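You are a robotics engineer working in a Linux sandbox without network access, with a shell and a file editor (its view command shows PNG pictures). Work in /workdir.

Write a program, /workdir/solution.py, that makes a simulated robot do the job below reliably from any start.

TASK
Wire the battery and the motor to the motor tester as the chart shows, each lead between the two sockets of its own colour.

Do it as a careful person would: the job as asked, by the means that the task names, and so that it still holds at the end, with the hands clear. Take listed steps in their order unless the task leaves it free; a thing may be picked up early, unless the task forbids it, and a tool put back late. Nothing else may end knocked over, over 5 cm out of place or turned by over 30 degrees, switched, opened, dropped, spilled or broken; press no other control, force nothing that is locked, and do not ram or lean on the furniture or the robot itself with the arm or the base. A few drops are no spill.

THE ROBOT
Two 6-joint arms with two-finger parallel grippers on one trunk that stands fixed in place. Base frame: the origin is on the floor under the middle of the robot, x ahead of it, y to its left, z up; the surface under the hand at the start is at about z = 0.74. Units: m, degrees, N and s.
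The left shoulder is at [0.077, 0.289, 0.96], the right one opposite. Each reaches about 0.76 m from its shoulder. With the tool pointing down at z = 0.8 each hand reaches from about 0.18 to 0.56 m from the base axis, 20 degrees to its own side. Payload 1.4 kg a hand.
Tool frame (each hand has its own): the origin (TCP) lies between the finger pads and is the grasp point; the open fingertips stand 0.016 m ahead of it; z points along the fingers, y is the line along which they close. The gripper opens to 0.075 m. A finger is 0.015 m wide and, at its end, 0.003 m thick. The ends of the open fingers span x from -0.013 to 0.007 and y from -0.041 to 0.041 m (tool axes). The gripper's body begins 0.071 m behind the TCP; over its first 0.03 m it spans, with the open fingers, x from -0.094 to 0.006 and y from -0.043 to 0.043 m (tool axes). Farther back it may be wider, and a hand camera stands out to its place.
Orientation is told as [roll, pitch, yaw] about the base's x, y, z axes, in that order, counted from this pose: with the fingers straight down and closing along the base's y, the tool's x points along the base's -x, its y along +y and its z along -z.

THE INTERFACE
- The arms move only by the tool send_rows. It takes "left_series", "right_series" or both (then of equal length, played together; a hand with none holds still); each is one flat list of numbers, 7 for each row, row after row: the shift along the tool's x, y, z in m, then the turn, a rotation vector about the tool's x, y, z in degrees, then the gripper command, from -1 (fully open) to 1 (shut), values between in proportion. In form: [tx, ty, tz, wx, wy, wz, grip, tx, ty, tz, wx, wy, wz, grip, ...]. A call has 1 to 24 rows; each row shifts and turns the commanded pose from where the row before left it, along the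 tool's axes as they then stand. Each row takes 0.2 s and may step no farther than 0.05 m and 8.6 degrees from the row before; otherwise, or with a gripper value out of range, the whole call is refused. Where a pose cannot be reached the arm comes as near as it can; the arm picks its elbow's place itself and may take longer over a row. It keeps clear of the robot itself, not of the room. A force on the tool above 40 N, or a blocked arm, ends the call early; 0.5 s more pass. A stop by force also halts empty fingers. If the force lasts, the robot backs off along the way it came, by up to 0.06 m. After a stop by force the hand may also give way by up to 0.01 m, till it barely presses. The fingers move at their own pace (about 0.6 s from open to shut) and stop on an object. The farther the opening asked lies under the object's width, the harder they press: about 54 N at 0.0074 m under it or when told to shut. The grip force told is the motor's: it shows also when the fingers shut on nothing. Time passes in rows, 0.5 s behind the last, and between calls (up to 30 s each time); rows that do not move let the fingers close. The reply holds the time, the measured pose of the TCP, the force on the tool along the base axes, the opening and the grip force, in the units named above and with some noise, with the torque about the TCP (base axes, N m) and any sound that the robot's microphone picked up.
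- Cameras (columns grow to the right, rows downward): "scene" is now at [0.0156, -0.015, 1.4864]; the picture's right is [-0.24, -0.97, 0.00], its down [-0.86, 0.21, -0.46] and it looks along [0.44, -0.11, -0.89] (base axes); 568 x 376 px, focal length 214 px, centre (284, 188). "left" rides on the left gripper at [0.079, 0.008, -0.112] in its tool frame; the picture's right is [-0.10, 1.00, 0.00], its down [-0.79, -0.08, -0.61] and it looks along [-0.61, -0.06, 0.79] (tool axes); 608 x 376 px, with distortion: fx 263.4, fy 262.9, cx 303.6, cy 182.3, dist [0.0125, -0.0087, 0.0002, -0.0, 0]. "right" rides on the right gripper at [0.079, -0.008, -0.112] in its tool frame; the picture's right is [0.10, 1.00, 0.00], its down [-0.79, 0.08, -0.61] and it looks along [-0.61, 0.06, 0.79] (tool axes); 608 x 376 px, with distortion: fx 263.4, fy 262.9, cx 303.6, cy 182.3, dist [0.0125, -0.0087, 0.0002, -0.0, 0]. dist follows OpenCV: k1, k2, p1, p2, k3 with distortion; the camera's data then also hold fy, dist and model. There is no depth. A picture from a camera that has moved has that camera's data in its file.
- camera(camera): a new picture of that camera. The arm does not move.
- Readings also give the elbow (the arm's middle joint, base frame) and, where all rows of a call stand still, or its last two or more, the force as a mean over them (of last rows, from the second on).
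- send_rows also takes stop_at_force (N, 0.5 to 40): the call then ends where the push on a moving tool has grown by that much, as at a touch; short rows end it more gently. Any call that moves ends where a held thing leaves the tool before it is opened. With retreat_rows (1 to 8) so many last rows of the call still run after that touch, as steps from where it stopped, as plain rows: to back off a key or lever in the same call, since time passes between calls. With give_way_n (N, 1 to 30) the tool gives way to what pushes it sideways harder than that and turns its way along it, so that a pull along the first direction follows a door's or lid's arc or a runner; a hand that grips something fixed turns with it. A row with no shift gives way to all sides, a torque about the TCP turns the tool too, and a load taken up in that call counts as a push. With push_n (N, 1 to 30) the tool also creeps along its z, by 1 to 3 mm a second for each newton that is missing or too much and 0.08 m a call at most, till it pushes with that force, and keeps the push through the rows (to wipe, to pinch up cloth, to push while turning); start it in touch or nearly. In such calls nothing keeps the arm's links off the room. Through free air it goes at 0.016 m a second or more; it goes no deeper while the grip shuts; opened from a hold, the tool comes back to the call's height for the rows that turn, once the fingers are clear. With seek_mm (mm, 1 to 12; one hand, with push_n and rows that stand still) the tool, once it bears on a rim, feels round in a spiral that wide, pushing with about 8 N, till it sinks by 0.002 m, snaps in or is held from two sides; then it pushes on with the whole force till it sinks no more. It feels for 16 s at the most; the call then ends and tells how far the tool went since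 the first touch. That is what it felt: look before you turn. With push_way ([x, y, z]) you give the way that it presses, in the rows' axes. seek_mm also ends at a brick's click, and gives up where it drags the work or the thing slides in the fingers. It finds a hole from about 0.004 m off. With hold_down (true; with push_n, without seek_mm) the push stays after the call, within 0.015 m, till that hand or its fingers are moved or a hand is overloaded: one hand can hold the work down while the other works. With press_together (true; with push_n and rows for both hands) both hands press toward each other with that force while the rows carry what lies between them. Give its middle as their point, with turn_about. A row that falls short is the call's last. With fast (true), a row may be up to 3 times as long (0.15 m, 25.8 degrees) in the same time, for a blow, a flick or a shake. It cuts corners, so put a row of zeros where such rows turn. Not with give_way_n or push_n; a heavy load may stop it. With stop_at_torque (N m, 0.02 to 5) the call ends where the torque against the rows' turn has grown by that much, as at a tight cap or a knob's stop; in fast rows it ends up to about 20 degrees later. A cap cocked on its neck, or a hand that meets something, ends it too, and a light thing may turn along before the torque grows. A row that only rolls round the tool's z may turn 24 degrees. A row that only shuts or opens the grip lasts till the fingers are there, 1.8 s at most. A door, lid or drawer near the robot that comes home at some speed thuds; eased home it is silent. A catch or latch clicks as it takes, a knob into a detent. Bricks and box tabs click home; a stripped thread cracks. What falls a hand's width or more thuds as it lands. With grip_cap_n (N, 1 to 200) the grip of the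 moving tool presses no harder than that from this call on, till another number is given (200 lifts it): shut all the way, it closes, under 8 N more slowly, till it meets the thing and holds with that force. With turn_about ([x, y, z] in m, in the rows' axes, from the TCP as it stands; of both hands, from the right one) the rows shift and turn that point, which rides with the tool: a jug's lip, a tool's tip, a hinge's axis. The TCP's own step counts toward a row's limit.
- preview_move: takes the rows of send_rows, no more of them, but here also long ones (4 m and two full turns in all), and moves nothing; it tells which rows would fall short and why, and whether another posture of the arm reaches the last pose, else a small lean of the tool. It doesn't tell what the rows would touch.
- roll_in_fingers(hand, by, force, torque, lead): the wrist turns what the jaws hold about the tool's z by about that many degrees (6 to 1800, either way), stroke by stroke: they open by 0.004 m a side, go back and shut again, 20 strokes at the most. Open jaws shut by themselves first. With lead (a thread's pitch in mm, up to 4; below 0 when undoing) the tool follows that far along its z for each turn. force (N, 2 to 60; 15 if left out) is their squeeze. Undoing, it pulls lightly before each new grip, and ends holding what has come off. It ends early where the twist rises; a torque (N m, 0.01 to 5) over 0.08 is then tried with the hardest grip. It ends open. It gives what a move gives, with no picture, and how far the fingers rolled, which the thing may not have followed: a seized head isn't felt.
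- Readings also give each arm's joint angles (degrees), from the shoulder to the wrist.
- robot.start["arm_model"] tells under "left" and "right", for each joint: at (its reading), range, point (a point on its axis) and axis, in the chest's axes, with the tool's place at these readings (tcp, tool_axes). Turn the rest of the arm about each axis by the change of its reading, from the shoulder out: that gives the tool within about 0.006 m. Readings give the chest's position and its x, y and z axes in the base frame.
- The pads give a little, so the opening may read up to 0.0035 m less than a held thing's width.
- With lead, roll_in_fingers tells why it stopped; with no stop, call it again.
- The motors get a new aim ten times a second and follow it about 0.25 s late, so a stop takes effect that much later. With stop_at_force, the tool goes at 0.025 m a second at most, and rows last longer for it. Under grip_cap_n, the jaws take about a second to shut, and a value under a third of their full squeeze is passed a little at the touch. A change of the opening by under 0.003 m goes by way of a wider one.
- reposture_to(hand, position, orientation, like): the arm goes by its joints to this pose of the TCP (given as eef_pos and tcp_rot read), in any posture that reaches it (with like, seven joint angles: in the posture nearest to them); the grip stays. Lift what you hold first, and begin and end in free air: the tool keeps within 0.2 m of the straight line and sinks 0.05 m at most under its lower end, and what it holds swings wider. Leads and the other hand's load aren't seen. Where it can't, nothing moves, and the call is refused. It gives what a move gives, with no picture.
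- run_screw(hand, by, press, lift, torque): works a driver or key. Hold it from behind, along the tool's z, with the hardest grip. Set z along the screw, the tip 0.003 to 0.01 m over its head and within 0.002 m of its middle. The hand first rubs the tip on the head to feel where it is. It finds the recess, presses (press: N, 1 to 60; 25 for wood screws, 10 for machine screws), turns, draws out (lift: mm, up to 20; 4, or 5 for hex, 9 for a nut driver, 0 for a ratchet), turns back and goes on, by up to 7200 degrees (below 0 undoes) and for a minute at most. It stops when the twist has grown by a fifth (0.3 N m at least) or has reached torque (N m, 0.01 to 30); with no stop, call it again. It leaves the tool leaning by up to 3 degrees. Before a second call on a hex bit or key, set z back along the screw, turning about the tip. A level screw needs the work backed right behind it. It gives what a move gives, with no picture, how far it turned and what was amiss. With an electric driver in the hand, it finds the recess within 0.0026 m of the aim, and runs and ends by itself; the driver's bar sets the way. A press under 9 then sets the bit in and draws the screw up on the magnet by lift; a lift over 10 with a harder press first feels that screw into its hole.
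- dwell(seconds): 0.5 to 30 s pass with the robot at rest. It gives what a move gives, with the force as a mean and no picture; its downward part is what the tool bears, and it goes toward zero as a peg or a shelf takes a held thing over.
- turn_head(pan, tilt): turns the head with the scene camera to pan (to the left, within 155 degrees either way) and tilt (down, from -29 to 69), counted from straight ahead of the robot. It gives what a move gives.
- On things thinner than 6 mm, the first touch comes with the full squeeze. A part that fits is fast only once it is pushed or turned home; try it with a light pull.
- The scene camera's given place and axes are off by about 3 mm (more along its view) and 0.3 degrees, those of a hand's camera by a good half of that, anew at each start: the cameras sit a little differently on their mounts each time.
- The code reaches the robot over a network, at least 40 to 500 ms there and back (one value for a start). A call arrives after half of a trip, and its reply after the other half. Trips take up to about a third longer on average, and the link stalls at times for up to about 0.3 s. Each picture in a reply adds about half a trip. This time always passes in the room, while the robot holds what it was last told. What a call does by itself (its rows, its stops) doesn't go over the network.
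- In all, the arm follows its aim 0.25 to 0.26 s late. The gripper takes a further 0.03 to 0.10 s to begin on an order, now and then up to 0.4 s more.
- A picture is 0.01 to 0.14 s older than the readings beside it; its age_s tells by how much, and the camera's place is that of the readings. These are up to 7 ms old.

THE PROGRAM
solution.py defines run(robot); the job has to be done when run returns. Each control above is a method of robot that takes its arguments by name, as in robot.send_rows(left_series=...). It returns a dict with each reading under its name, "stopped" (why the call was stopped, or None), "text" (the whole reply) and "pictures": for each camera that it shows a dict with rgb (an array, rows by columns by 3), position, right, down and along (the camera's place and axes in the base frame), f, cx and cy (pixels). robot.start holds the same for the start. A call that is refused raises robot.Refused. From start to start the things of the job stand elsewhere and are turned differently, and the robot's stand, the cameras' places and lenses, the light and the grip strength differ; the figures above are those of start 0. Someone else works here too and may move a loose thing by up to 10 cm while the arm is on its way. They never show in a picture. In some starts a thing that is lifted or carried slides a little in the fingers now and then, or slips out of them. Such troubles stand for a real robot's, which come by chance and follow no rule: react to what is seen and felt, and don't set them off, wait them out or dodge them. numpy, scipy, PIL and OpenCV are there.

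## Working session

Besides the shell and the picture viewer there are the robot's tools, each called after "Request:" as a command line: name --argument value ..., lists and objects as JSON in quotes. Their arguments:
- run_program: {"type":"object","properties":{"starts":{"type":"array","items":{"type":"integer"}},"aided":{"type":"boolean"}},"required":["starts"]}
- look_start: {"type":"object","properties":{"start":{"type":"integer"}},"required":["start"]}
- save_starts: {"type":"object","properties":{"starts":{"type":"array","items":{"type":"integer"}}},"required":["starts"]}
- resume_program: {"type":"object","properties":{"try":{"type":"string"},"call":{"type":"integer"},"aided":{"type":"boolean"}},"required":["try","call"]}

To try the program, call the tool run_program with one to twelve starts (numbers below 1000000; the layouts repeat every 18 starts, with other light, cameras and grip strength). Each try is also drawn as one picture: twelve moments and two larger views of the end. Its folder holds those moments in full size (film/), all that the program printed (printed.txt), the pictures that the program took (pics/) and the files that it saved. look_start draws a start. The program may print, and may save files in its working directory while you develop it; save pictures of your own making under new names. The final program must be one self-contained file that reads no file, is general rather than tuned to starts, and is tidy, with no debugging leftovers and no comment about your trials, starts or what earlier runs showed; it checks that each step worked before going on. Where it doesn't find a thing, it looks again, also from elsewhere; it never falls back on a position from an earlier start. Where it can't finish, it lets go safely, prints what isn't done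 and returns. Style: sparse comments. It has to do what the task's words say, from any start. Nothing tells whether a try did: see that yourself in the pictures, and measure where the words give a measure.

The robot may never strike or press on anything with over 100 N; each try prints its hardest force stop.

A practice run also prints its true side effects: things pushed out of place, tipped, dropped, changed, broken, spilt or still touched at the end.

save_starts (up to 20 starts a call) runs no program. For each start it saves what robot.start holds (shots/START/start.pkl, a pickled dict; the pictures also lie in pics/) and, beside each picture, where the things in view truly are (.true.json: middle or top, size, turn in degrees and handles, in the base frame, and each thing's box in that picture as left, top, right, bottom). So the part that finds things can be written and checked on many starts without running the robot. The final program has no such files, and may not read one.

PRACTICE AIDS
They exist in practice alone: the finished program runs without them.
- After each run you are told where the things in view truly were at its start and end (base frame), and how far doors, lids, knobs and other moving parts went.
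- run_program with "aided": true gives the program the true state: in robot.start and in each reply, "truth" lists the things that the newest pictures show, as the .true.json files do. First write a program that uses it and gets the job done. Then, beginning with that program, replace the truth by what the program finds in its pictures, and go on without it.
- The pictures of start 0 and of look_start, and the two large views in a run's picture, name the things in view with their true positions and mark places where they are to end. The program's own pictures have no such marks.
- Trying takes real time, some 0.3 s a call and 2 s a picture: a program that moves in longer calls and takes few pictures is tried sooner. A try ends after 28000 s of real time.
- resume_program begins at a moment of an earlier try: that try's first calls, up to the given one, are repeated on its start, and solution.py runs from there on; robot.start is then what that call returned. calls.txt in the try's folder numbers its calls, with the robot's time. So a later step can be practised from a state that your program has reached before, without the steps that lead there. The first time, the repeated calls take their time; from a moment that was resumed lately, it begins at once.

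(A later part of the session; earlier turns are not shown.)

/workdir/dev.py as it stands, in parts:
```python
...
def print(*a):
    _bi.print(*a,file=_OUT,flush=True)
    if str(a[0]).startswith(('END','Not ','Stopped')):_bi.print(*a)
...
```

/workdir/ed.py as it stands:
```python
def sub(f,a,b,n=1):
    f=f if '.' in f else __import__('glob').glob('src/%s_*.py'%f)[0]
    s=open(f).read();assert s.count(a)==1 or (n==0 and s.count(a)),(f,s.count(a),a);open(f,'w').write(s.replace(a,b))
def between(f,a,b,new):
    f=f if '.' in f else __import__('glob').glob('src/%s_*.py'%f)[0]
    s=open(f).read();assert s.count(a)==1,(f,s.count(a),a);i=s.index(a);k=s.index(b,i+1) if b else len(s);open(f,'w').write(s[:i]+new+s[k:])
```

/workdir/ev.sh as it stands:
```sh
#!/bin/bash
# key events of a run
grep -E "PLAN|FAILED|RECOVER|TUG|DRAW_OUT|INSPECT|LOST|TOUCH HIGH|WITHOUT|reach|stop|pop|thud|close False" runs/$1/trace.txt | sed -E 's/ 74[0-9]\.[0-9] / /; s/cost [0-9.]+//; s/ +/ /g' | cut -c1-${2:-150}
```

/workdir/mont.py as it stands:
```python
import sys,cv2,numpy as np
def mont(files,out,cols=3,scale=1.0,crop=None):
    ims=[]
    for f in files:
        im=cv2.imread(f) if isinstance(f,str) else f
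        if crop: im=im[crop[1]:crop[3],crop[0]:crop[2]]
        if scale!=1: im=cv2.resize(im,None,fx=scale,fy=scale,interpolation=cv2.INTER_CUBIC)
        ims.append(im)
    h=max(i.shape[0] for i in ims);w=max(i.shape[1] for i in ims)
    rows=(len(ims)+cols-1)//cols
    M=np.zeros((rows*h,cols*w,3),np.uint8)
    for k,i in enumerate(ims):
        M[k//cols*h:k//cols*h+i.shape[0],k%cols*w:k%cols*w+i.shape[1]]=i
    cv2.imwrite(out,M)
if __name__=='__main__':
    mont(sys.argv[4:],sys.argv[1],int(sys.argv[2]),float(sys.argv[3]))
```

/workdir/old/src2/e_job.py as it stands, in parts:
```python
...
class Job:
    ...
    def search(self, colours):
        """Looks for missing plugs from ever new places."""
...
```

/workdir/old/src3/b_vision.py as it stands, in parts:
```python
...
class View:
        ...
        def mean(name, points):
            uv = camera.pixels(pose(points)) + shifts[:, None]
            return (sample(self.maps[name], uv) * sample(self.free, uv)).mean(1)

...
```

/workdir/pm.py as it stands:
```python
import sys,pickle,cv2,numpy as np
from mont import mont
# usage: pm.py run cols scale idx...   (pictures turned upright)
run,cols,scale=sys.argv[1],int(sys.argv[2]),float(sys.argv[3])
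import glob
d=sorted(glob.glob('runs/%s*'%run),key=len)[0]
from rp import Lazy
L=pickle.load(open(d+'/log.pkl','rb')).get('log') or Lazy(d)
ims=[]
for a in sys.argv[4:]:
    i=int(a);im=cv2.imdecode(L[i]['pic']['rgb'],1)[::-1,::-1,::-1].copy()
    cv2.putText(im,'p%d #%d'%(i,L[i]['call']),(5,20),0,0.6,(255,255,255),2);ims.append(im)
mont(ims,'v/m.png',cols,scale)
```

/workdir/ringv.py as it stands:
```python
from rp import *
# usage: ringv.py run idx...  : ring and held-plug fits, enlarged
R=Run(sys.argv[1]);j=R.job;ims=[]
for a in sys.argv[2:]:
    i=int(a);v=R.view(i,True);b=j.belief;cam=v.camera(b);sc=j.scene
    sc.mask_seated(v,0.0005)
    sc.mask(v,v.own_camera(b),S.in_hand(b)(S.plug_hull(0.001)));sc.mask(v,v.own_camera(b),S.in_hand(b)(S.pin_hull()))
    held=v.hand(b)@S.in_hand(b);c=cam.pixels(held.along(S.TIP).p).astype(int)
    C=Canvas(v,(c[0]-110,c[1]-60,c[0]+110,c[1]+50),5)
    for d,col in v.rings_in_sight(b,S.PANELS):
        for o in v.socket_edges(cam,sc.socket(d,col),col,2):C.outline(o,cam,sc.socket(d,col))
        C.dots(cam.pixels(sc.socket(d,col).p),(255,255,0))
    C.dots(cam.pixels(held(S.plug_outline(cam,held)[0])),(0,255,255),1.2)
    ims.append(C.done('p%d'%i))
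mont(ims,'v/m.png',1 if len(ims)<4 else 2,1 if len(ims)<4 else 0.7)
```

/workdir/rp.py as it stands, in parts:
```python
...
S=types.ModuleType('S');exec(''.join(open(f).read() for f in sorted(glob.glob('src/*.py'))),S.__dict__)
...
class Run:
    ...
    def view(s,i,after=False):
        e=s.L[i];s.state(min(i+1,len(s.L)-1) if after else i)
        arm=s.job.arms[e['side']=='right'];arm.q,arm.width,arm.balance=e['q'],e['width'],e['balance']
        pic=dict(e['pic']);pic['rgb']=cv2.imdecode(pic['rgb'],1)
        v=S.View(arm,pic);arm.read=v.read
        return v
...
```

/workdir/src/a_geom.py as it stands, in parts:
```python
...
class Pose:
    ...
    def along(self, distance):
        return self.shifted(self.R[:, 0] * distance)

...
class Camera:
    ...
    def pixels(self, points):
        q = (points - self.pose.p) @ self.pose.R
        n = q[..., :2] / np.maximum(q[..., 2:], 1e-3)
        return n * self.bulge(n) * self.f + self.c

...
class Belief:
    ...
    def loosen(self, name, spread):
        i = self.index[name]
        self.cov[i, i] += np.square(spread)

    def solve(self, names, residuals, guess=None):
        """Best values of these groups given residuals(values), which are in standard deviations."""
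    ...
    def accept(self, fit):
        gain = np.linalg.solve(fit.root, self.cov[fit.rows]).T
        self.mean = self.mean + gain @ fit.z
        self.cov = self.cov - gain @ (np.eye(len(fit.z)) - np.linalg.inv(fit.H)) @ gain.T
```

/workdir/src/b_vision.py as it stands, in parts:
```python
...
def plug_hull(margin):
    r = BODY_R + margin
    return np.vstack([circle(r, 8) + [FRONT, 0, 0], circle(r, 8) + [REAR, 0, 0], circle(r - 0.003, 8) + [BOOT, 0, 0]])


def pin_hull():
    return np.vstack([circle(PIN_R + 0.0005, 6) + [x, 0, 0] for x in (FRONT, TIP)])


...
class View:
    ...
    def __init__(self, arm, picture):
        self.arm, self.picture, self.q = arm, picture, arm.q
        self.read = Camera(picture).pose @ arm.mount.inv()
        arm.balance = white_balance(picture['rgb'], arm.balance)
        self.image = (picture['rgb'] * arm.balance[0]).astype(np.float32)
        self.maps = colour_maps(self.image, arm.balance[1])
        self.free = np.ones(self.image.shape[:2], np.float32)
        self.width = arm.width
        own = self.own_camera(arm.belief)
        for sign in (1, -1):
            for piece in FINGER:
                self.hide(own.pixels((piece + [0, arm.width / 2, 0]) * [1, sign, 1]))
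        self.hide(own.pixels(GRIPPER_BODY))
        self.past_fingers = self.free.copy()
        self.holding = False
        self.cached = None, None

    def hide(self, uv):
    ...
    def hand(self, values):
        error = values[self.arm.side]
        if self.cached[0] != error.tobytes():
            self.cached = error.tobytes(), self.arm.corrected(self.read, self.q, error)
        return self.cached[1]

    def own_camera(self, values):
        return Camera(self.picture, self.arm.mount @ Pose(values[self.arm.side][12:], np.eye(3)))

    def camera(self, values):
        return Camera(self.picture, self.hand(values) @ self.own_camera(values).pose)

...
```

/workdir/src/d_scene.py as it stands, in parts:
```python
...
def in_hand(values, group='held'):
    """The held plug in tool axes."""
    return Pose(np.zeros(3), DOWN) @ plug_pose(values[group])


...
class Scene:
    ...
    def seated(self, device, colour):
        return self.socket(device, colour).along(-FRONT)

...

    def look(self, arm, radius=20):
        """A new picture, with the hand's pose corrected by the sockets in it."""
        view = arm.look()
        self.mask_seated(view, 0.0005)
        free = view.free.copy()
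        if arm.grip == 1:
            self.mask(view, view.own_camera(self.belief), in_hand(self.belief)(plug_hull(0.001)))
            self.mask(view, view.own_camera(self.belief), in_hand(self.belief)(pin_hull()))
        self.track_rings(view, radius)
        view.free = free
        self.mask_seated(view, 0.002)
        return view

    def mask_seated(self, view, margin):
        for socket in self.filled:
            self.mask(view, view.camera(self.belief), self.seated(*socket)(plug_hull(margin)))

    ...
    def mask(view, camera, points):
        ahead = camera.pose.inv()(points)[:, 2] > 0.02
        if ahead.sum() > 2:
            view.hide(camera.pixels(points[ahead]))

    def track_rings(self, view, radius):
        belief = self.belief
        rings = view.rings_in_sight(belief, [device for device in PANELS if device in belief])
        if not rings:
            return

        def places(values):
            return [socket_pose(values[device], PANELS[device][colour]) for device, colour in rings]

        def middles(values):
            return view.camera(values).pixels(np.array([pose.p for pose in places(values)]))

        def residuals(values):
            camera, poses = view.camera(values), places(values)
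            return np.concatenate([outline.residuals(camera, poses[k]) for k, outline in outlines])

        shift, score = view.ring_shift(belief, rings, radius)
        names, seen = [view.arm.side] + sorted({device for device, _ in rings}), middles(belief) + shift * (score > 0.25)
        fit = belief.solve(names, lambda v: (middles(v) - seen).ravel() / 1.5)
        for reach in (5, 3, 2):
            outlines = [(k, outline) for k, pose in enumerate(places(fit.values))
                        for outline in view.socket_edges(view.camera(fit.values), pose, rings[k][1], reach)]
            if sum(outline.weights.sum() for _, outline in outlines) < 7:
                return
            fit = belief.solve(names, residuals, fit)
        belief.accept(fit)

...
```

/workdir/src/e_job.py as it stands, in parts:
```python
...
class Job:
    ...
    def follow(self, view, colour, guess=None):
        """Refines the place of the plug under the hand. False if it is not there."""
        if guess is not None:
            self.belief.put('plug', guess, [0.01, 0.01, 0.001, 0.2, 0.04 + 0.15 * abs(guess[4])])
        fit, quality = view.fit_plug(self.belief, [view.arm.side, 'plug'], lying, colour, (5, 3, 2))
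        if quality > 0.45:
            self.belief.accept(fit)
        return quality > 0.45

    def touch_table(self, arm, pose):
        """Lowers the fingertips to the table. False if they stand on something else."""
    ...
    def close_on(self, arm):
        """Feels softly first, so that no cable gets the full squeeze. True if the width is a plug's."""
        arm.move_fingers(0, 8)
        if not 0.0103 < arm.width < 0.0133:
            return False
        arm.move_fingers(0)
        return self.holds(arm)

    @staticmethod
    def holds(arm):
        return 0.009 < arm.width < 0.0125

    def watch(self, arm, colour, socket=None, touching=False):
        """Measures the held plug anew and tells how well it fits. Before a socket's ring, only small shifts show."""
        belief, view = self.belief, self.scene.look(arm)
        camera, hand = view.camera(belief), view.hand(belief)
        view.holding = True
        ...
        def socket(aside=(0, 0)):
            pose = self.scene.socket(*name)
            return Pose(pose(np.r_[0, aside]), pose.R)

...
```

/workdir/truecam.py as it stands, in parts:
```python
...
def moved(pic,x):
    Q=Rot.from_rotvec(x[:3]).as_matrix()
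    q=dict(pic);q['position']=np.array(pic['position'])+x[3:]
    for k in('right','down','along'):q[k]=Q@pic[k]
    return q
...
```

View /workdir/v/m.png

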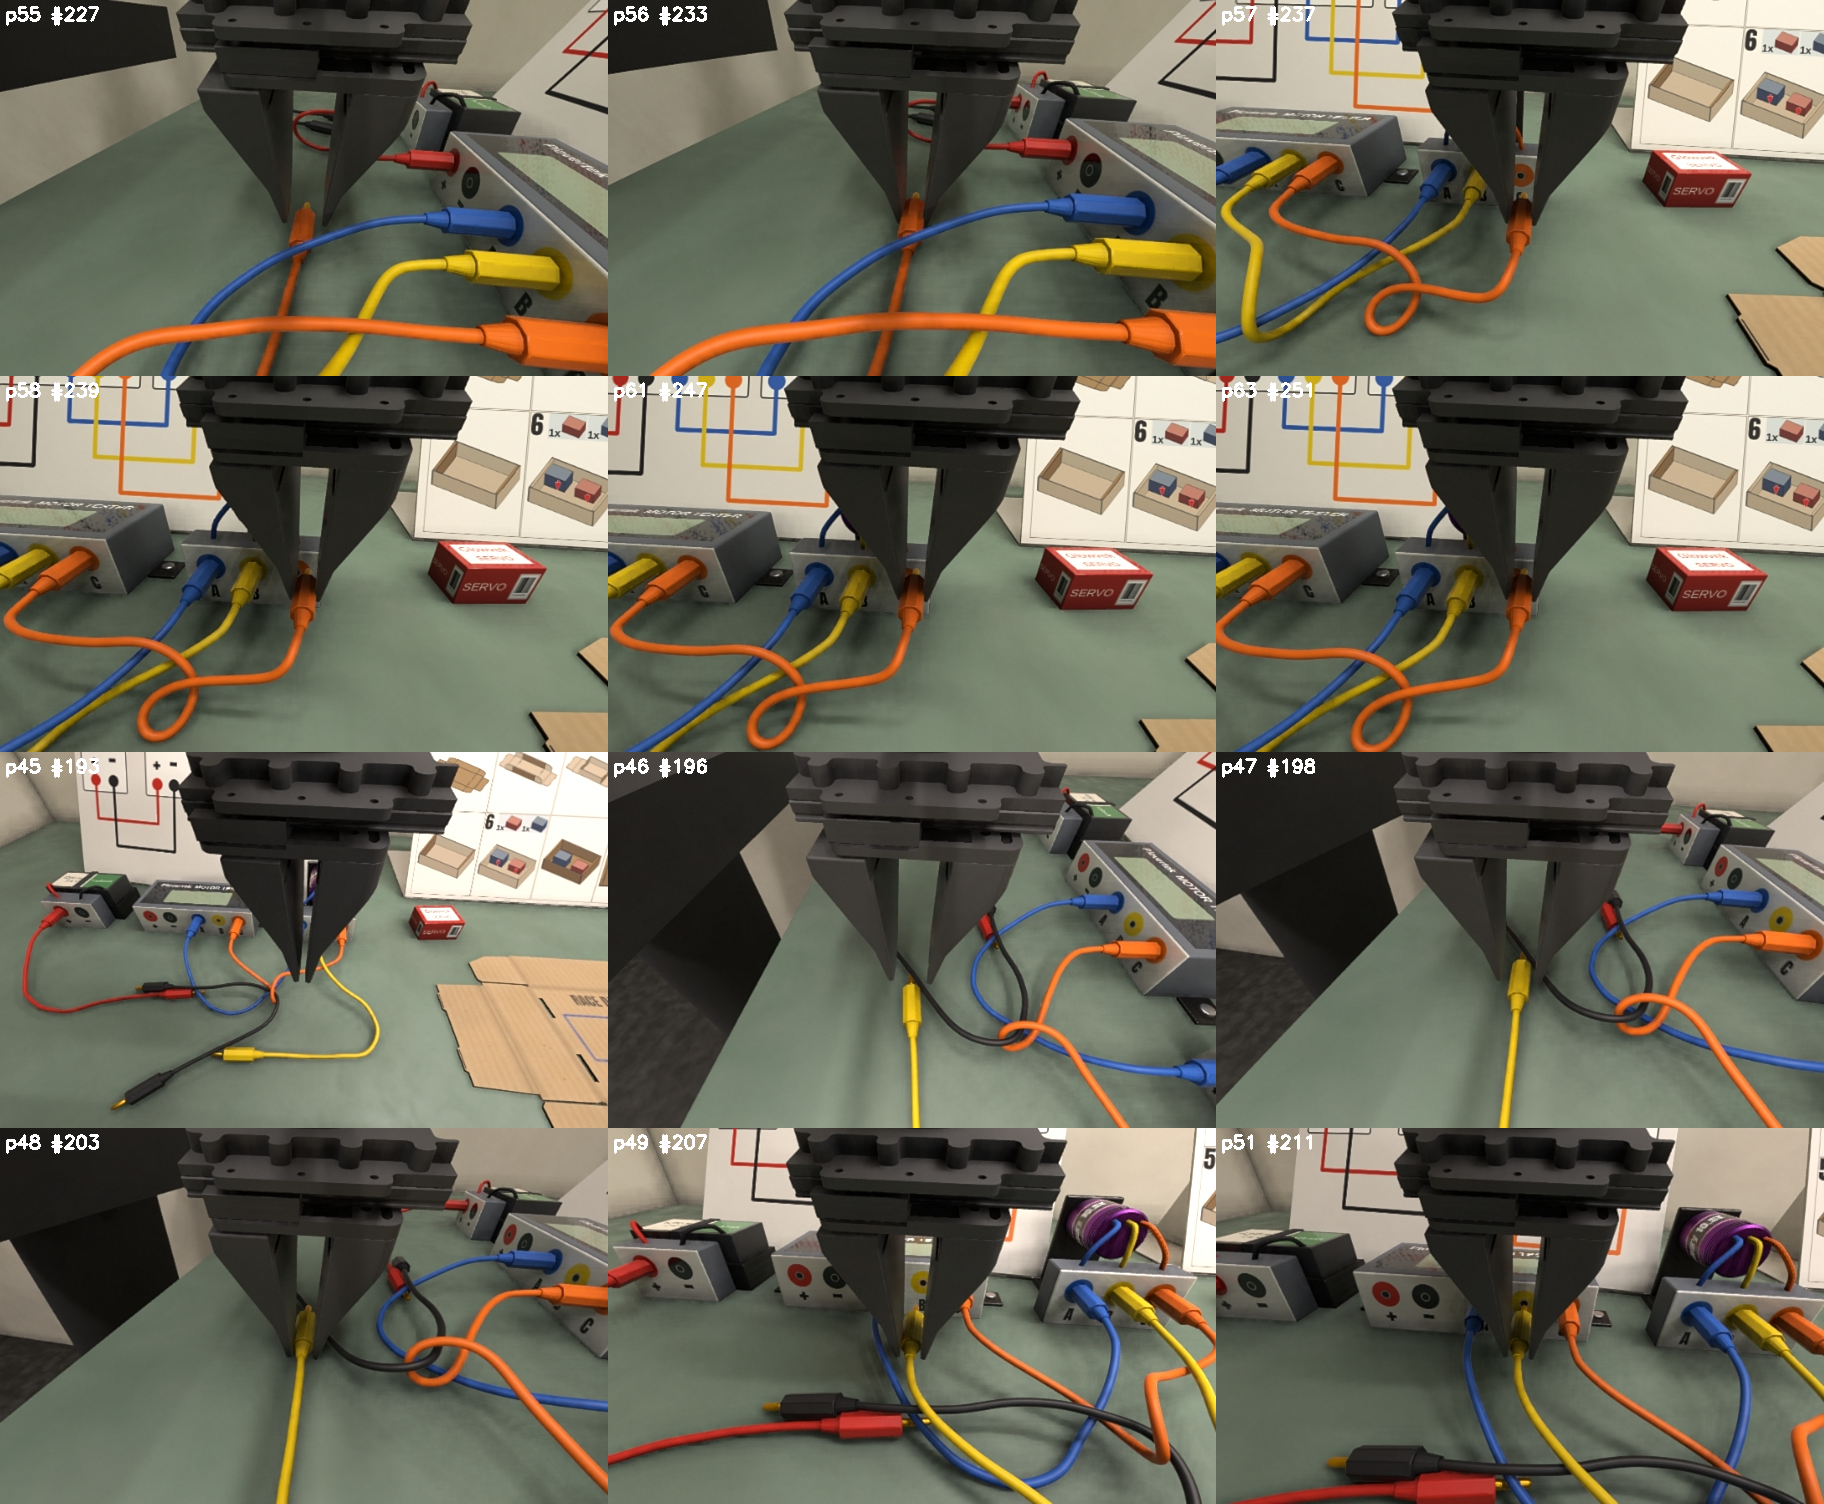

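```bash
cd /workdir; python3 ringv.py 015_start11 57 58 60 61; python3 - <<'E'
from rp import *
R=Run('015_start11')
for i in (50,52,53,54,55,56,57,58,59,60,61,62):
    v=R.view(i,True);b=R.job.belief
    sd=np.sqrt(np.diag(b.cov))
    print(i,v.arm.side,np.degrees(b['right'][:6]).round(2),b['tester'],b['motor'],'sd motor',sd[b.index['motor']], 'hand',v.hand(b).p,'read',v.read.p)
E
```

```text
50 left [ 2.65 -2.04  4.36 -2.33  0.93 -2.09] [0.4671 0.1105 0.0013] [ 0.4673 -0.0649 -0.0022] sd motor [0.0022 0.0024 0.0064] hand [0.333  0.211  0.7579] read [0.3523 0.2026 0.7635]
52 left [ 2.65 -2.04  4.36 -2.34  0.92 -2.1 ] [0.467  0.1105 0.0013] [ 0.4672 -0.0648 -0.0018] sd motor [0.0022 0.0024 0.0064] hand [0.4234 0.0479 0.7807] read [0.4414 0.0343 0.7884]
53 left [ 2.66 -2.04  4.36 -2.34  0.91 -2.1 ] [0.4669 0.1106 0.0014] [ 0.4672 -0.0648 -0.0018] sd motor [0.0022 0.0024 0.0064] hand [0.3302 0.1173 0.899 ] read [0.3479 0.1051 0.9032]
54 right [ 2.72 -2.06  5.12 -1.86  0.86 -3.14] [0.4669 0.1106 0.0008] [ 0.4671 -0.0647 -0.0022] sd motor [0.0021 0.0023 0.0061] hand [0.3722 0.0981 0.7964] read [0.3896 0.0992 0.7966]
55 right [ 2.69 -2.    5.   -1.98  0.65 -3.37] [0.4673 0.1112 0.0022] [ 0.4677 -0.0641 -0.0007] sd motor [0.002  0.0022 0.0059] hand [0.3725 0.1119 0.7711] read [0.388  0.1138 0.7727]
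56 right [ 2.78 -2.05  5.24 -2.34  0.66 -3.57] [0.4675 0.1117 0.0031] [ 0.4681 -0.0636  0.0003] sd motor [0.002  0.0022 0.0059] hand [0.3719 0.1181 0.7598] read [0.388  0.1192 0.7619]
57 right [ 2.78 -2.05  5.24 -2.34  0.66 -3.57] [0.4675 0.1117 0.0031] [ 0.4681 -0.0636  0.0003] sd motor [0.002  0.0022 0.0059] hand [ 0.4112 -0.0912  0.7809] read [ 0.4354 -0.0948  0.7868]
58 right [ 2.78 -2.05  5.24 -2.34  0.66 -3.57] [0.4675 0.1117 0.0031] [ 0.4681 -0.0636  0.0003] sd motor [0.002  0.0022 0.0059] hand [ 0.4349 -0.0923  0.7834] read [ 0.4588 -0.0983  0.7891]
59 right [ 2.88 -2.03  5.62 -2.32  0.63 -3.54] [0.4674 0.1115 0.0028] [ 0.4679 -0.0638 -0.0001] sd motor [0.0019 0.0022 0.0058] hand [ 0.4406 -0.093   0.7811] read [ 0.4671 -0.0994  0.7882]
60 right [ 2.89 -2.03  5.63 -2.32  0.63 -3.54] [0.4674 0.1115 0.0028] [ 0.4679 -0.0638 -0.0001] sd motor [0.0019 0.0022 0.0058] hand [ 0.4107 -0.0939  0.7775] read [ 0.4375 -0.097   0.7851]
61 right [ 2.89 -2.03  5.65 -2.32  0.63 -3.54] [0.4674 0.1115 0.0028] [ 0.4679 -0.0638 -0.0001] sd motor [0.0019 0.0022 0.0058] hand [ 0.4338 -0.0923  0.7853] read [ 0.4604 -0.0977  0.793 ]
62 right [ 2.89 -2.03  5.65 -2.32  0.63 -3.54] [0.4674 0.1115 0.0028] [ 0.4679 -0.0638 -0.0001] sd motor [0.0019 0.0022 0.0058] hand [ 0.4365 -0.0901  0.7847] read [ 0.4632 -0.0959  0.7923]
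```

View /workdir/v/m.png

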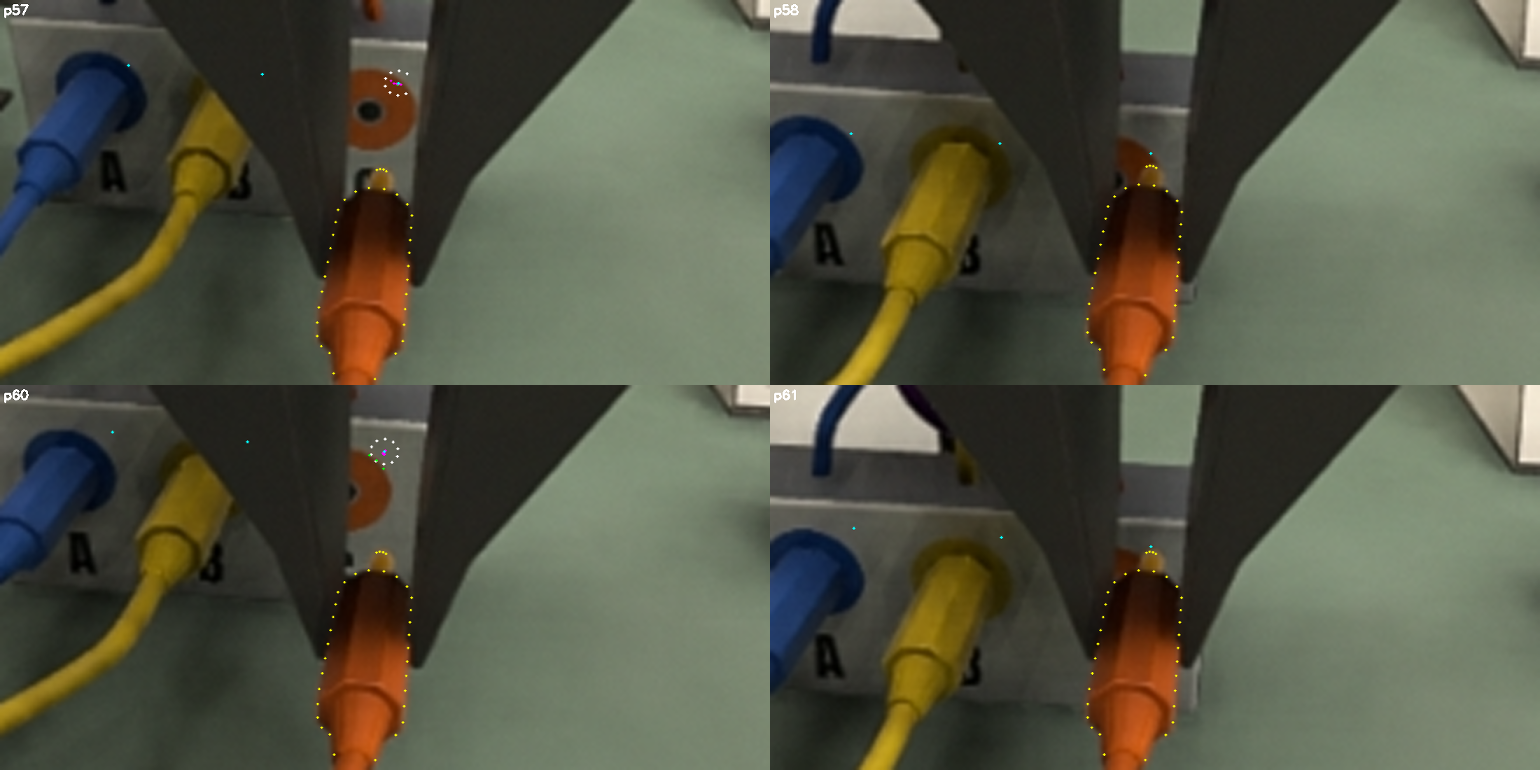

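```bash
cd /workdir; for s in 6 10 12 5 7; do echo "== $s"; ./ev.sh 015_start$s 140 | grep -B1 -A1 -E "RECOVER|DRAW|TUG" | grep -v '^--' | head -24; done
```

```text
== 6
#74 p20 t=103 PLAN right yellow (481 -111 y34 p0.1) lean 20 motor yel[483 -111 746 y211 t87] yel[480 -135 748 y172 t95]
#109 p27 t=155 RECOVER yellow yel[531 -115 770 y180 t90] yel[521 -134 746 y140 t90]
#111 p28 t=159 PLAN left orange (491 135 y29 p0.2) lean 20 tester ora[473 177 746 y28 t90] ora[496 135 746 y28 t90]
#221 p52 t=323 PLAN left black (476 307 y34 p0.1) lean 20 tester bla[485 306 746 y33 t90] bla[530 220 770 y1 t91]
#247 p58 t=362 RECOVER yellow yel[531 -115 770 y180 t90] yel[522 -136 746 y139 t90]
#250 p59 t=368 RECOVER yellow yel[531 -115 770 y180 t90] yel[522 -136 746 y139 t90]
#253 p60 t=374 RECOVER yellow yel[531 -115 770 y180 t90] yel[522 -136 746 y139 t90]
#255 p61 t=377 RECOVER yellow yel[531 -115 770 y180 t90] yel[522 -136 746 y139 t90]
#258 p62 t=383 RECOVER yellow yel[531 -115 770 y180 t90] yel[522 -136 746 y139 t90]
#260 p63 t=387 RECOVER yellow yel[531 -115 770 y180 t90] yel[522 -136 746 y139 t90]
#262 p64 t=392 RECOVER yellow yel[531 -115 770 y180 t90] yel[522 -136 746 y139 t90]
#265 p65 t=397 RECOVER red red[409 56 746 y-30 t90] red[399 45 746 y-12 t90]
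#267 p66 t=400 PLAN left red (392 46 y-10 p0.3) lean 20 tester red[409 56 746 y-30 t90] red[399 45 746 y-12 t90]
#294 p72 t=438 PLAN left red (435 60 y-79 p0.3) lean 20 battery red[442 57 746 y-80 t90] red[530 122 770 y1 t90]
#330 p79 t=494 RECOVER yellow yel[531 -115 770 y180 t90] yel[522 -136 746 y139 t90]
#333 p80 t=499 INSPECT 2
#341 p84 DRAW_OUT ('motor', 'yellow') yel[531 -115 770 y180 t90] yel[522 -136 746 y139 t90]
 #351 right ['heard: pop'] [-0.3, -1.2, -0.2]
== 10
#255 p64 t=431 PLAN left red (364 -130 y-44 p1.0) lean 20 battery red[431 -28 770 y0 t90] red[370 -126 746 y-42 t90]
#295 p72 t=497 RECOVER yellow yel[417 -238 746 y-10 t90] yel[431 -265 770 y0 t89]
#298 p73 t=503 RECOVER yellow yel[417 -238 746 y-10 t90] yel[431 -265 770 y0 t89]
#300 p74 t=507 RECOVER yellow yel[417 -238 746 y-10 t90] yel[431 -265 770 y0 t89]
#303 p75 t=512 RECOVER yellow yel[417 -238 746 y-10 t90] yel[431 -265 770 y0 t89]
#306 p76 t=519 INSPECT 2
#310 p78 DRAW_OUT ('motor', 'yellow') yel[417 -238 746 y-10 t90] yel[431 -265 770 y0 t89]
 #319 right ['heard: pop'] [0.6, -0.2, 0.0]
== 12
#209 p49 t=366 PLAN left red (380 -54 y-66 p0.4) lean 20 tester red[481 100 770 y1 t90] red[392 -48 746 y-65 t90]
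#235 p55 t=412 RECOVER black bla[353 137 746 y-35 t90] bla[323 109 746 y-28 t90]
#237 p56 t=415 PLAN left black (313 104 y-33 p0.1) lean 20 battery bla[353 137 746 y-35 t90] bla[323 109 746 y-28 t90]
== 5
#318 p79 t=490 PLAN left red (313 250 y110 p-0.2) lean -4 None RELAY (337 303 746.0 y0 p0.0) red[430 172 770 y0 t90] red[320 251 748 y108 t7
#338 p83 t=524 RECOVER red red[430 172 770 y0 t90] red[303 185 887 y268 t103]
#340 p84 t=527 RECOVER red red[430 172 770 y0 t90] red[313 213 864 y236 t102]
#342 p85 t=531 INSPECT 2
#346 p87 DRAW_OUT ('tester', 'red') red[430 172 770 y0 t90] red[364 211 759 y94 t71]
 #356 left ['heard: pop'] [2.1, -1.2, 0.6]
#377 p93 t=583 RECOVER red red[431 172 770 y1 t90] red[280 236 748 y139 t70]
#379 p94 t=587 PLAN left red (269 229 y135 p0.3) lean -4 back None RELAY (337 350 746.0 y70 p0.0) red[431 172 770 y1 t90] red[280 236 748 y1
== 7
```

```bash
cd /workdir; python3 pm.py 015_start5 3 1.0 82 83 84; cp v/m.png v/m1.png; python3 pm.py 015_start6 3 1.0 27 59 61; cp v/m.png v/m2.png; python3 pm.py 015_start10 3 1.0 73 74 75; python3 -c "
from mont import mont
mont(['v/m1.png','v/m2.png','v/m.png'],'v/m.png',1,1.0)"; sed -n '/p79 t=490/,/p84 t=527/p' runs/015_start5/trace.txt | cut -c1-200
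```

```text
#318 p79 t=490 PLAN left red (313 250 745.9 y110 p-0.2) lean -4  None RELAY (337 303 746.0 y0 p0.0) cost 0.7 red[430 172 770 y0 t90] red[320 251 748 y108 t77]
    #321 p80 scan left red(314 251 y104 p17 q0.95 c0.00)
    #321 p80 follow True (313 251 747.6 y104 p17.2)
    #323 p81 follow True (314 251 747.5 y105 p16.8)
    #327 p81 soft w 12.5
    #328 p81 close True h 3.4 w 11.7
    #329 p82 watch far q1.00 (12 0 -7.1 y-0 p-6.0) w 11.7 world (315 252 746.1 y104 p15.3) red[430 172 770 y0 t90] red[320 251 748 y108 t78]
    #338 p83 scan left 
#338 p83 t=524 RECOVER red red[430 172 770 y0 t90] red[303 185 887 y268 t103]
    #340 p84 scan left 
#340 p84 t=527 RECOVER red red[430 172 770 y0 t90] red[313 213 864 y236 t102]
```

View /workdir/v/m.png

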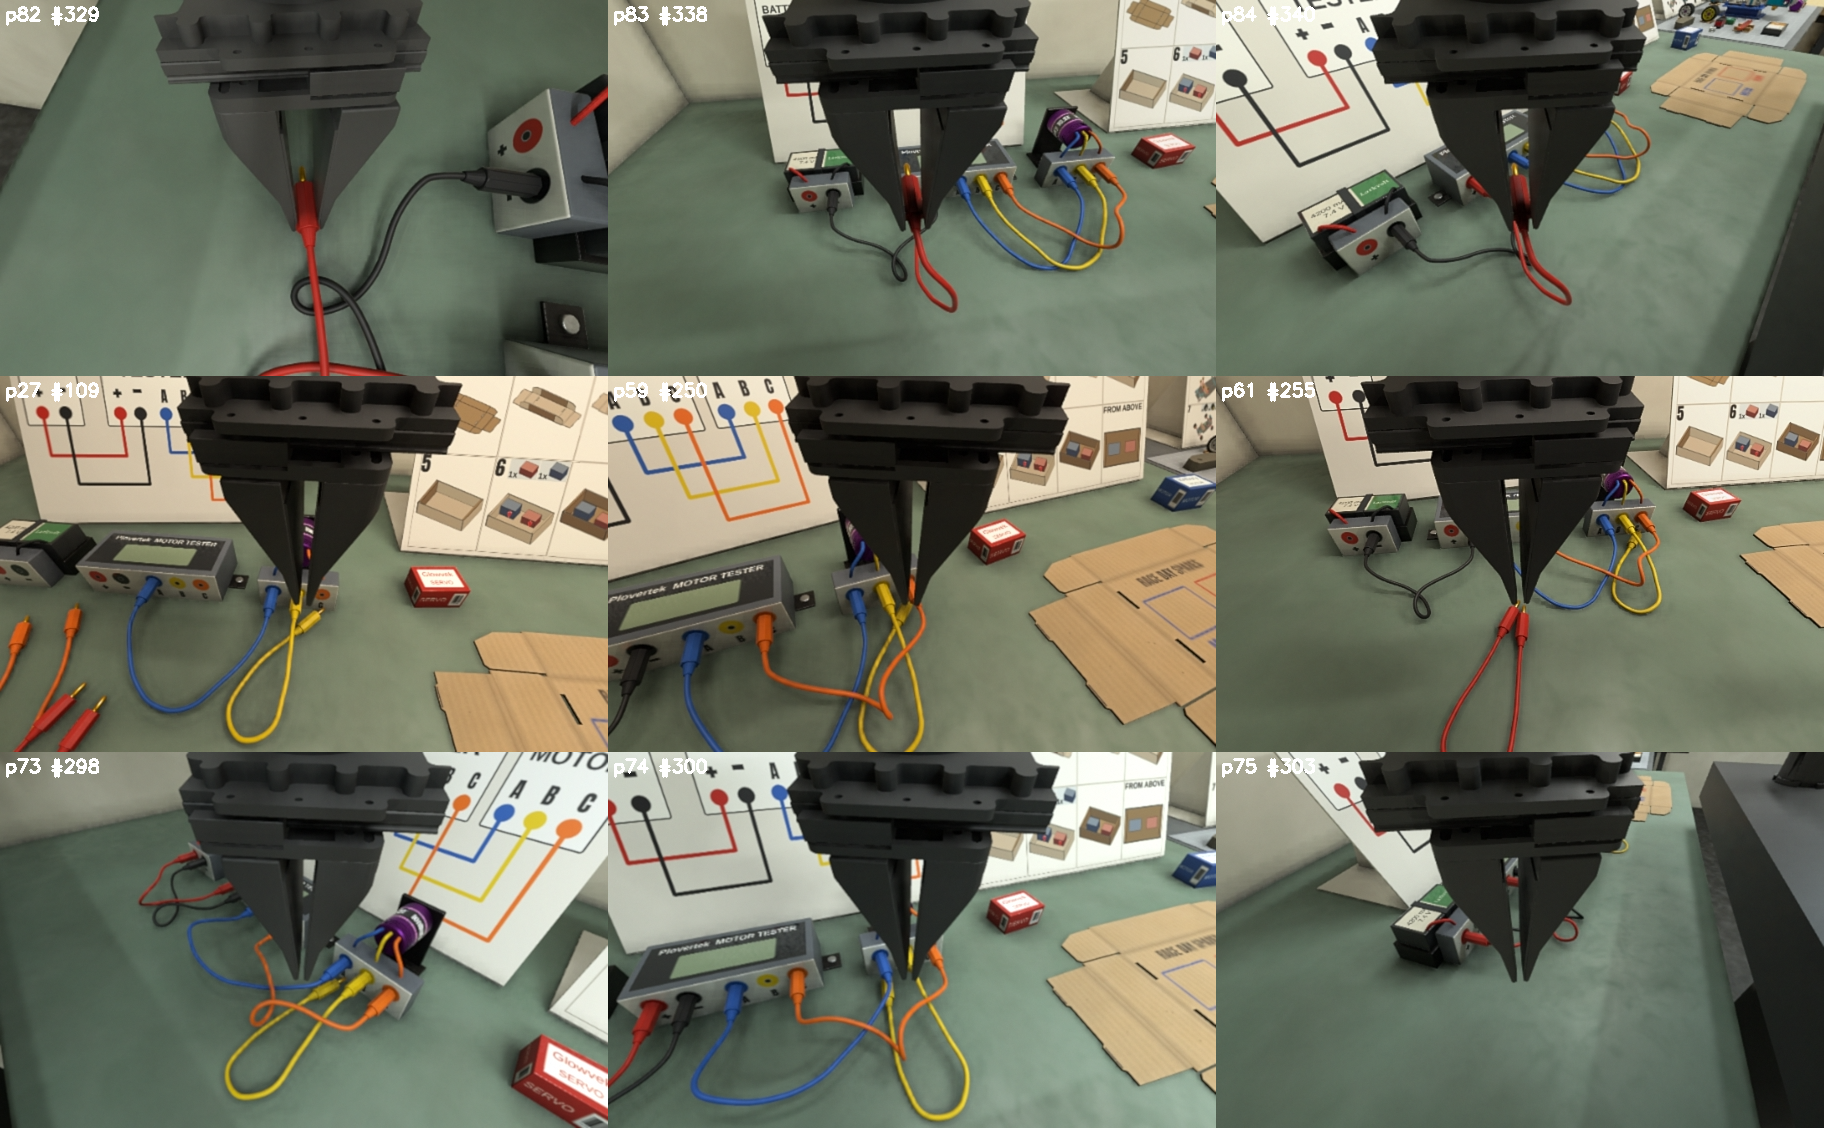

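```bash
cd /workdir; cat > t22.py <<'E'
import re,glob,numpy as np,pickle
rows=[]
for f in sorted(glob.glob('runs/01[3-9]*/trace.txt')+glob.glob('runs/0[2-9]*/trace.txt')):
    cur=None
    for l in open(f):
        T=[list(map(float,m)) for m in re.findall(r'\[(-?\d+) (-?\d+) (-?\d+) y(-?\d+) t(-?\d+)\]',l)]
        if 'PLAN' in l:
            m=re.search(r'PLAN (\w+) (\w+) \((-?\d+) (-?\d+) \S+ y(-?\d+)',l)
            cur=None
            if len(T)==2 and all(t[2]<760 for t in T) and 'RELAY' not in l:
                p=np.array([float(m[3]),float(m[4])]);T.sort(key=lambda t:np.hypot(t[0]-p[0],t[1]-p[1]));cur=(m[2],T[0],T[1])
        elif ' IN (' in l and cur and len(T)==2:
            T.sort(key=lambda t:-t[2]);rows.append((f.split('/')[1],)+cur+(T[0],T[1]));cur=None
        elif 'FAILED' in l: cur=None
pickle.dump(rows,open('twins.pkl','wb'))
w=lambda a:(a+90)%180-90
out=[]
for n,c,p,t,g,e in rows:
    s=np.sign(t[1]-p[1])  # mirror so the twin starts on the + side
    out.append(((g[1]-p[1])*s,'%s %s way(%4d %4d) yaw %4d twin rel(%4d %4d) y%4d -> rel goal(%4d %4d) y%4d moved(%4d %4d)'%(n[-7:].replace('start','').rjust(3),c[:3],g[0]-p[0],(g[1]-p[1])*s,w(p[3])*s,t[0]-p[0],(t[1]-p[1])*s,w(t[3])*s,e[0]-g[0],(e[1]-g[1])*s,w(e[3])*s,e[0]-t[0],(e[1]-t[1])*s)))
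for _,l in sorted(out):print(l)
E
python3 t22.py
```

```text
 13 red way(  67 -176) yaw  -19 twin rel(   7   46) y -12 -> rel goal( -98  214) y  76 moved( -38   -8)
 _7 ora way(  96 -174) yaw   32 twin rel( -12   16) y  19 -> rel goal(-113  156) y  73 moved(  -5  -34)
 _7 red way(  70 -168) yaw   25 twin rel( -21   43) y  26 -> rel goal(-105  148) y  72 moved( -14  -63)
 _1 red way( 100 -159) yaw   -6 twin rel(   5   47) y  -6 -> rel goal(-101  145) y  70 moved(  -6  -61)
 _9 ora way(  73 -158) yaw   34 twin rel( -30   41) y  35 -> rel goal(-134  146) y  78 moved( -31  -53)
 12 red way(  58 -152) yaw   16 twin rel( -17   43) y  20 -> rel goal( -89  148) y  65 moved( -14  -47)
 10 ora way(  39 -147) yaw   11 twin rel( -10   47) y  12 -> rel goal( -91  170) y  59 moved( -42  -24)
 _5 yel way(  97 -140) yaw   12 twin rel( -10   47) y  12 -> rel goal(-109  147) y  72 moved(  -2  -40)
 12 yel way(  76 -137) yaw   -8 twin rel(   7   47) y  -8 -> rel goal( -84  138) y  60 moved( -15  -46)
 _6 ora way(  35 -137) yaw   28 twin rel( -23   42) y  28 -> rel goal( -66  155) y  53 moved(  -8  -24)
 13 ora way( 138 -136) yaw   -8 twin rel(   8   48) y  -7 -> rel goal( -93  194) y  72 moved(  37   10)
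 _1 yel way( 135 -133) yaw   10 twin rel(  -9   48) y  10 -> rel goal(-136  154) y  85 moved(   8  -27)
 _1 ora way(  72 -131) yaw    1 twin rel(  -1   48) y   1 -> rel goal( -84  151) y  52 moved( -11  -28)
 _4 yel way( 154 -127) yaw    0 twin rel(  -1   48) y   0 -> rel goal(-137  158) y  87 moved(  18  -17)
 _0 ora way(  92 -124) yaw  -28 twin rel(  29   50) y -25 -> rel goal( -94  210) y  75 moved( -31   36)
 _4 ora way(  54 -122) yaw  -25 twin rel(  20   44) y -25 -> rel goal( -52  137) y  42 moved( -18  -29)
 _5 ora way(  74 -122) yaw   -7 twin rel(   6   47) y  -7 -> rel goal( -77  148) y  44 moved(  -9  -21)
 _5 ora way(  74 -122) yaw   -7 twin rel(   6   47) y  -7 -> rel goal( -81  148) y  46 moved( -13  -21)
 _8 ora way(  36 -119) yaw    5 twin rel(  -4   48) y   5 -> rel goal( -45  161) y  43 moved(  -5   -6)
 _3 ora way(  58 -116) yaw    4 twin rel(  -4   48) y   4 -> rel goal( -66  150) y  53 moved(  -4  -14)
 _8 bla way(  94 -102) yaw    2 twin rel(   8   30) y  -5 -> rel goal( -88  130) y  61 moved(  -2   -2)
 _2 ora way( 149 -101) yaw   22 twin rel( -13   15) y   5 -> rel goal(-147  129) y  87 moved(  15   13)
 11 blu way(  42  -73) yaw    7 twin rel(  -5   48) y   7 -> rel goal( -49  118) y  42 moved(  -2   -3)
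 12 blu way(  98  -73) yaw   -2 twin rel(   1   48) y  -2 -> rel goal( -91  121) y  61 moved(   6    0)
 13 blu way(  89  -72) yaw   -1 twin rel(   1   48) y  -1 -> rel goal( -83  118) y  56 moved(   5   -2)
 _3 red way( 116  -64) yaw  -19 twin rel(  21   67) y  -4 -> rel goal( -90  122) y  46 moved(   5   -9)
 _4 red way( 120  -60) yaw   14 twin rel(  -9   26) y   3 -> rel goal(-122  109) y  71 moved(   7   23)
 _5 bla way(  69  -59) yaw  -17 twin rel(  14   46) y -17 -> rel goal( -53  102) y  40 moved(   2   -3)
 _5 bla way(  69  -59) yaw  -17 twin rel(  14   46) y -17 -> rel goal( -53  104) y  41 moved(   2   -1)
 _5 red way( 137  -58) yaw  -73 twin rel(  50   73) y   1 -> rel goal(-110   79) y -72 moved( -23  -52)
 _8 red way( 144  -53) yaw  -77 twin rel(  57   75) y   0 -> rel goal(-122   71) y -61 moved( -35  -57)
 11 red way(  62  -51) yaw   10 twin rel(  -9   47) y  10 -> rel goal( -66  100) y  45 moved(   5    2)
 _0 red way(  37  -49) yaw   -4 twin rel(   3   47) y  -4 -> rel goal( -35   95) y  27 moved(  -1   -1)
 _1 blu way( 124  -49) yaw    2 twin rel(  -1   48) y   2 -> rel goal(-112  104) y  65 moved(  13    7)
 _5 blu way(  85  -43) yaw    8 twin rel( -36   68) y  25 -> rel goal(-113  116) y  69 moved(   8    5)
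 _5 red way( 108  -41) yaw    9 twin rel(  -7   47) y   9 -> rel goal( -98  109) y  64 moved(  17   21)
 12 bla way( 156  -39) yaw  -28 twin rel(  30   28) y -35 -> rel goal( -86  101) y  57 moved(  40   34)
 _6 bla way(  87  -38) yaw  -36 twin rel(  28   39) y -36 -> rel goal( -45   86) y  33 moved(  14    9)
 _2 blu way( 164  -34) yaw  -30 twin rel(  23   26) y -36 -> rel goal( -67   98) y  47 moved(  74   38)
 _7 blu way(  56  -34) yaw   -7 twin rel(   5   48) y  -7 -> rel goal( -49   82) y  28 moved(   2    0)
 10 blu way(  73  -33) yaw   13 twin rel( -11   47) y  13 -> rel goal( -71   96) y  48 moved(  13   16)
 _2 ora way( 151  -28) yaw   22 twin rel( -25   74) y  36 -> rel goal(-172  114) y -82 moved(   4   12)
 _0 yel way( 120  -27) yaw  -31 twin rel(  25   42) y -31 -> rel goal( -61   95) y  42 moved(  34   26)
 11 bla way(  78  -26) yaw  -25 twin rel(  20   44) y -25 -> rel goal( -40   84) y  29 moved(  18   14)
 _0 blu way(  95  -25) yaw   -8 twin rel(   7   48) y  -8 -> rel goal( -61   96) y  43 moved(  27   23)
 _6 blu way(  46  -25) yaw  -24 twin rel(   6   47) y -27 -> rel goal( -37   73) y  15 moved(   3    1)
 10 bla way(  69  -24) yaw    0 twin rel(   1   48) y   0 -> rel goal( -57   87) y  40 moved(  11   15)
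 11 yel way(  93  -24) yaw  -18 twin rel(  15   45) y -18 -> rel goal( -51   89) y  36 moved(  27   20)
 13 bla way( 102  -24) yaw  -89 twin rel(-100   34) y  57 -> rel goal(-205   68) y  37 moved(  -3   10)
 _9 yel way(  37  -21) yaw   32 twin rel( -25   41) y  32 -> rel goal( -38   80) y  27 moved(  24   18)
 _9 blu way(  35  -20) yaw   17 twin rel( -14   46) y  17 -> rel goal( -35   77) y  28 moved(  14   11)
 _2 red way(  59  -14) yaw  -11 twin rel(   9   48) y -11 -> rel goal( -41   72) y   8 moved(   9   10)
 _2 red way(  60  -14) yaw  -11 twin rel(   9   48) y -11 -> rel goal( -46   71) y   8 moved(   5    9)
 _3 blu way(  36  -14) yaw   16 twin rel( -13   46) y  15 -> rel goal( -40   74) y  20 moved(   9   14)
 10 red way(  99  -11) yaw    3 twin rel(  -5   46) y   4 -> rel goal( -61   98) y  42 moved(  43   41)
 _2 yel way(  64  -10) yaw  -14 twin rel(  12   47) y -14 -> rel goal( -14   43) y   4 moved(  38  -14)
 _2 yel way(  64  -10) yaw  -14 twin rel(  12   47) y -14 -> rel goal( -14   44) y   6 moved(  38  -13)
 _4 bla way( 161   -9) yaw    2 twin rel(  -6   56) y   9 -> rel goal(-135   90) y  59 moved(  32   25)
 _8 blu way(  91   -8) yaw    2 twin rel(  -2   48) y   2 -> rel goal( -56   92) y  39 moved(  37   36)
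 _1 bla way( 157   -4) yaw    4 twin rel(  -3   48) y   4 -> rel goal(-127  106) y  77 moved(  33   54)
 _3 yel way(  84   -3) yaw  -33 twin rel(  26   41) y -34 -> rel goal( -22   62) y  14 moved(  36   18)
 _7 bla way(  53   -3) yaw    7 twin rel(  -6   48) y   7 -> rel goal( -33   71) y  24 moved(  26   20)
 _5 yel way(  97    1) yaw   12 twin rel( -10   47) y  12 -> rel goal( -56   94) y  39 moved(  51   48)
 _6 yel way(  48    4) yaw  -31 twin rel(  -3   24) y   8 -> rel goal( -10   19) y  40 moved(  41   -1)
 _8 yel way(  79    5) yaw    7 twin rel(  -8   44) y   4 -> rel goal( -61   46) y   8 moved(  26    7)
 10 yel way(  70   21) yaw  -34 twin rel(  27   40) y -34 -> rel goal( -14   27) y -10 moved(  29    8)
 13 yel way( 157   21) yaw   28 twin rel( -23   42) y  28 -> rel goal(-166   80) y -87 moved(  14   59)
 _4 blu way(  87   29) yaw   -3 twin rel(  -2   26) y  36 -> rel goal( -14  -35) y   3 moved(  75  -32)
 _7 yel way( 142   43) yaw  -76 twin rel(  57   74) y   0 -> rel goal( -60   67) y  80 moved(  25   36)
 _2 blu way( 143   60) yaw   39 twin rel( -14   21) y  26 -> rel goal(-119   12) y -45 moved(  38   51)
 _2 bla way(  73   69) yaw  -32 twin rel(  26   41) y -32 -> rel goal( -40  -23) y -39 moved(   7    5)
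 _2 bla way(  73   69) yaw  -32 twin rel(  26   41) y -32 -> rel goal( -41  -24) y -40 moved(   6    4)
 _6 red way( 131   77) yaw  -12 twin rel(  10   11) y -30 -> rel goal( -88  -65) y -80 moved(  33    1)
 _9 bla way( -27  140) yaw   10 twin rel(  -8   48) y  10 -> rel goal( -36  -48) y -67 moved( -55   44)
 11 ora way( 114  165) yaw   -8 twin rel(   7   48) y  -8 -> rel goal( -88  -73) y  90 moved(  19   44)
 12 ora way( 121  196) yaw   21 twin rel( -17   45) y  21 -> rel goal(-103 -143) y -70 moved(  35    8)
```

```bash
cd /workdir; cp -r src old/src4; cat > t23.py <<'E'
# ring lock benchmark on pictures taken before a socket
from rp import *
import sys
rng=np.random.default_rng(0)
tot=dict(n=0,lock=0,p=0,relock=0,wrong=0);bad=[]
for name in ['015_start%d'%s for s in (2,3,4,5,6,7,8,10,11,12,13)]:
    R=Run(name);j=R.job;b=j.belief
    idx=[i for i in range(len(R.L)) if 'plug_in' in R.L[i]['where'] and 'watch' in R.L[i]['where']]
    for i in idx[::3]:
        def go(d):
            v=R.view(i);v.arm.grip=1
            b.mean[b.index[v.arm.side][:6]]+=d;b.loosen(v.arm.side,np.r_[abs(d),np.zeros(9)])
            tip=(v.hand(b)@S.in_hand(b)).along(S.TIP).p
            tgt=min(S.SOCKETS,key=lambda s:abs(j.scene.socket(*s).p[1]-tip[1])) if not d.any() else T
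            m0=b.mean.copy();v.arm.look=lambda:v
            j.scene.look(v.arm)
            return tgt,v.camera(b).pixels(j.scene.socket(*tgt).p),not np.array_equal(m0,b.mean)
        T,ref,ok=go(np.zeros(6));tot['n']+=1;tot['lock']+=ok
        if not ok: bad.append((name[4:],i));continue
        for k in range(2):
            d=rng.normal(size=6)*np.radians([0.5,0.4,0.4,0.7,0.7,0.7])
            _,uv,ok=go(d);tot['p']+=1;e=np.linalg.norm(uv-ref)
            tot['relock']+=bool(ok and e<2.5);tot['wrong']+=bool(ok and e>=2.5)
            if ok and e>4: bad.append((name[4:],i,round(e,1)))
print(tot);print(bad)
E
time python3 t23.py
```

```text
{'n': 124, 'lock': 116, 'p': 232, 'relock': 222, 'wrong': 3}
[('start8', 42, np.float64(5.6)), ('start11', 57), ('start11', 60), ('start11', 63), ('start11', 66), ('start11', 69), ('start11', 72), ('start11', 75), ('start11', 78), ('start11', 102, np.float64(9.5)), ('start12', 68, np.float64(17.2))]
real	0m38.283s
user	0m37.692s
sys	0m0.519s
```

```bash
cd /workdir; cat > e1.py <<'E'
from ed import *
between('d','    def look(self, arm, radius=20):','    @staticmethod','''    def look(self, arm, radius=20):
        """A new picture, with the hand's pose corrected by the sockets in it."""
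        view = arm.look()
        if arm.grip == 1:
            self.mask(view, view.own_camera(self.belief), in_hand(self.belief)(plug_hull(0.001)))
            self.mask(view, view.own_camera(self.belief), in_hand(self.belief)(pin_hull()))
        self.track_rings(view, radius)
        self.mask_seated(view, view.past_fingers, self.belief, 0.002)
        return view

    def mask_seated(self, view, free, values, margin):
        view.free = free.copy()
        for socket in self.filled:
            self.mask(view, view.camera(values), self.seated(*socket)(plug_hull(margin)))

''')
sub('d','''* (score > 0.25)
        fit = belief.solve(names, lambda v: (middles(v) - seen).ravel() / 1.5)
        for reach in (5, 3, 2):
''','''* (score > 0.15)
        fit, free = belief.solve(names, lambda v: (middles(v) - seen).ravel() / 1.5), view.free
        for reach in (5, 3, 2):
            self.mask_seated(view, free, fit.values, 0.0005)
''')
sub('d','''        belief.accept(fit)

    def spot_devices''','''        belief.accept(fit)
        view.located = {rings[k][0] for k, _ in outlines}

    def spot_devices''')
sub('b','''        self.holding = False
''','''        self.holding = False
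        self.located = set()
''')
E
python3 e1.py; time python3 t23.py
```

```text
{'n': 124, 'lock': 124, 'p': 248, 'relock': 244, 'wrong': 2}
[('start5', 64, np.float64(9.7)), ('start13', 72, np.float64(7.2))]
real	0m41.028s
user	0m40.872s
sys	0m0.324s
```

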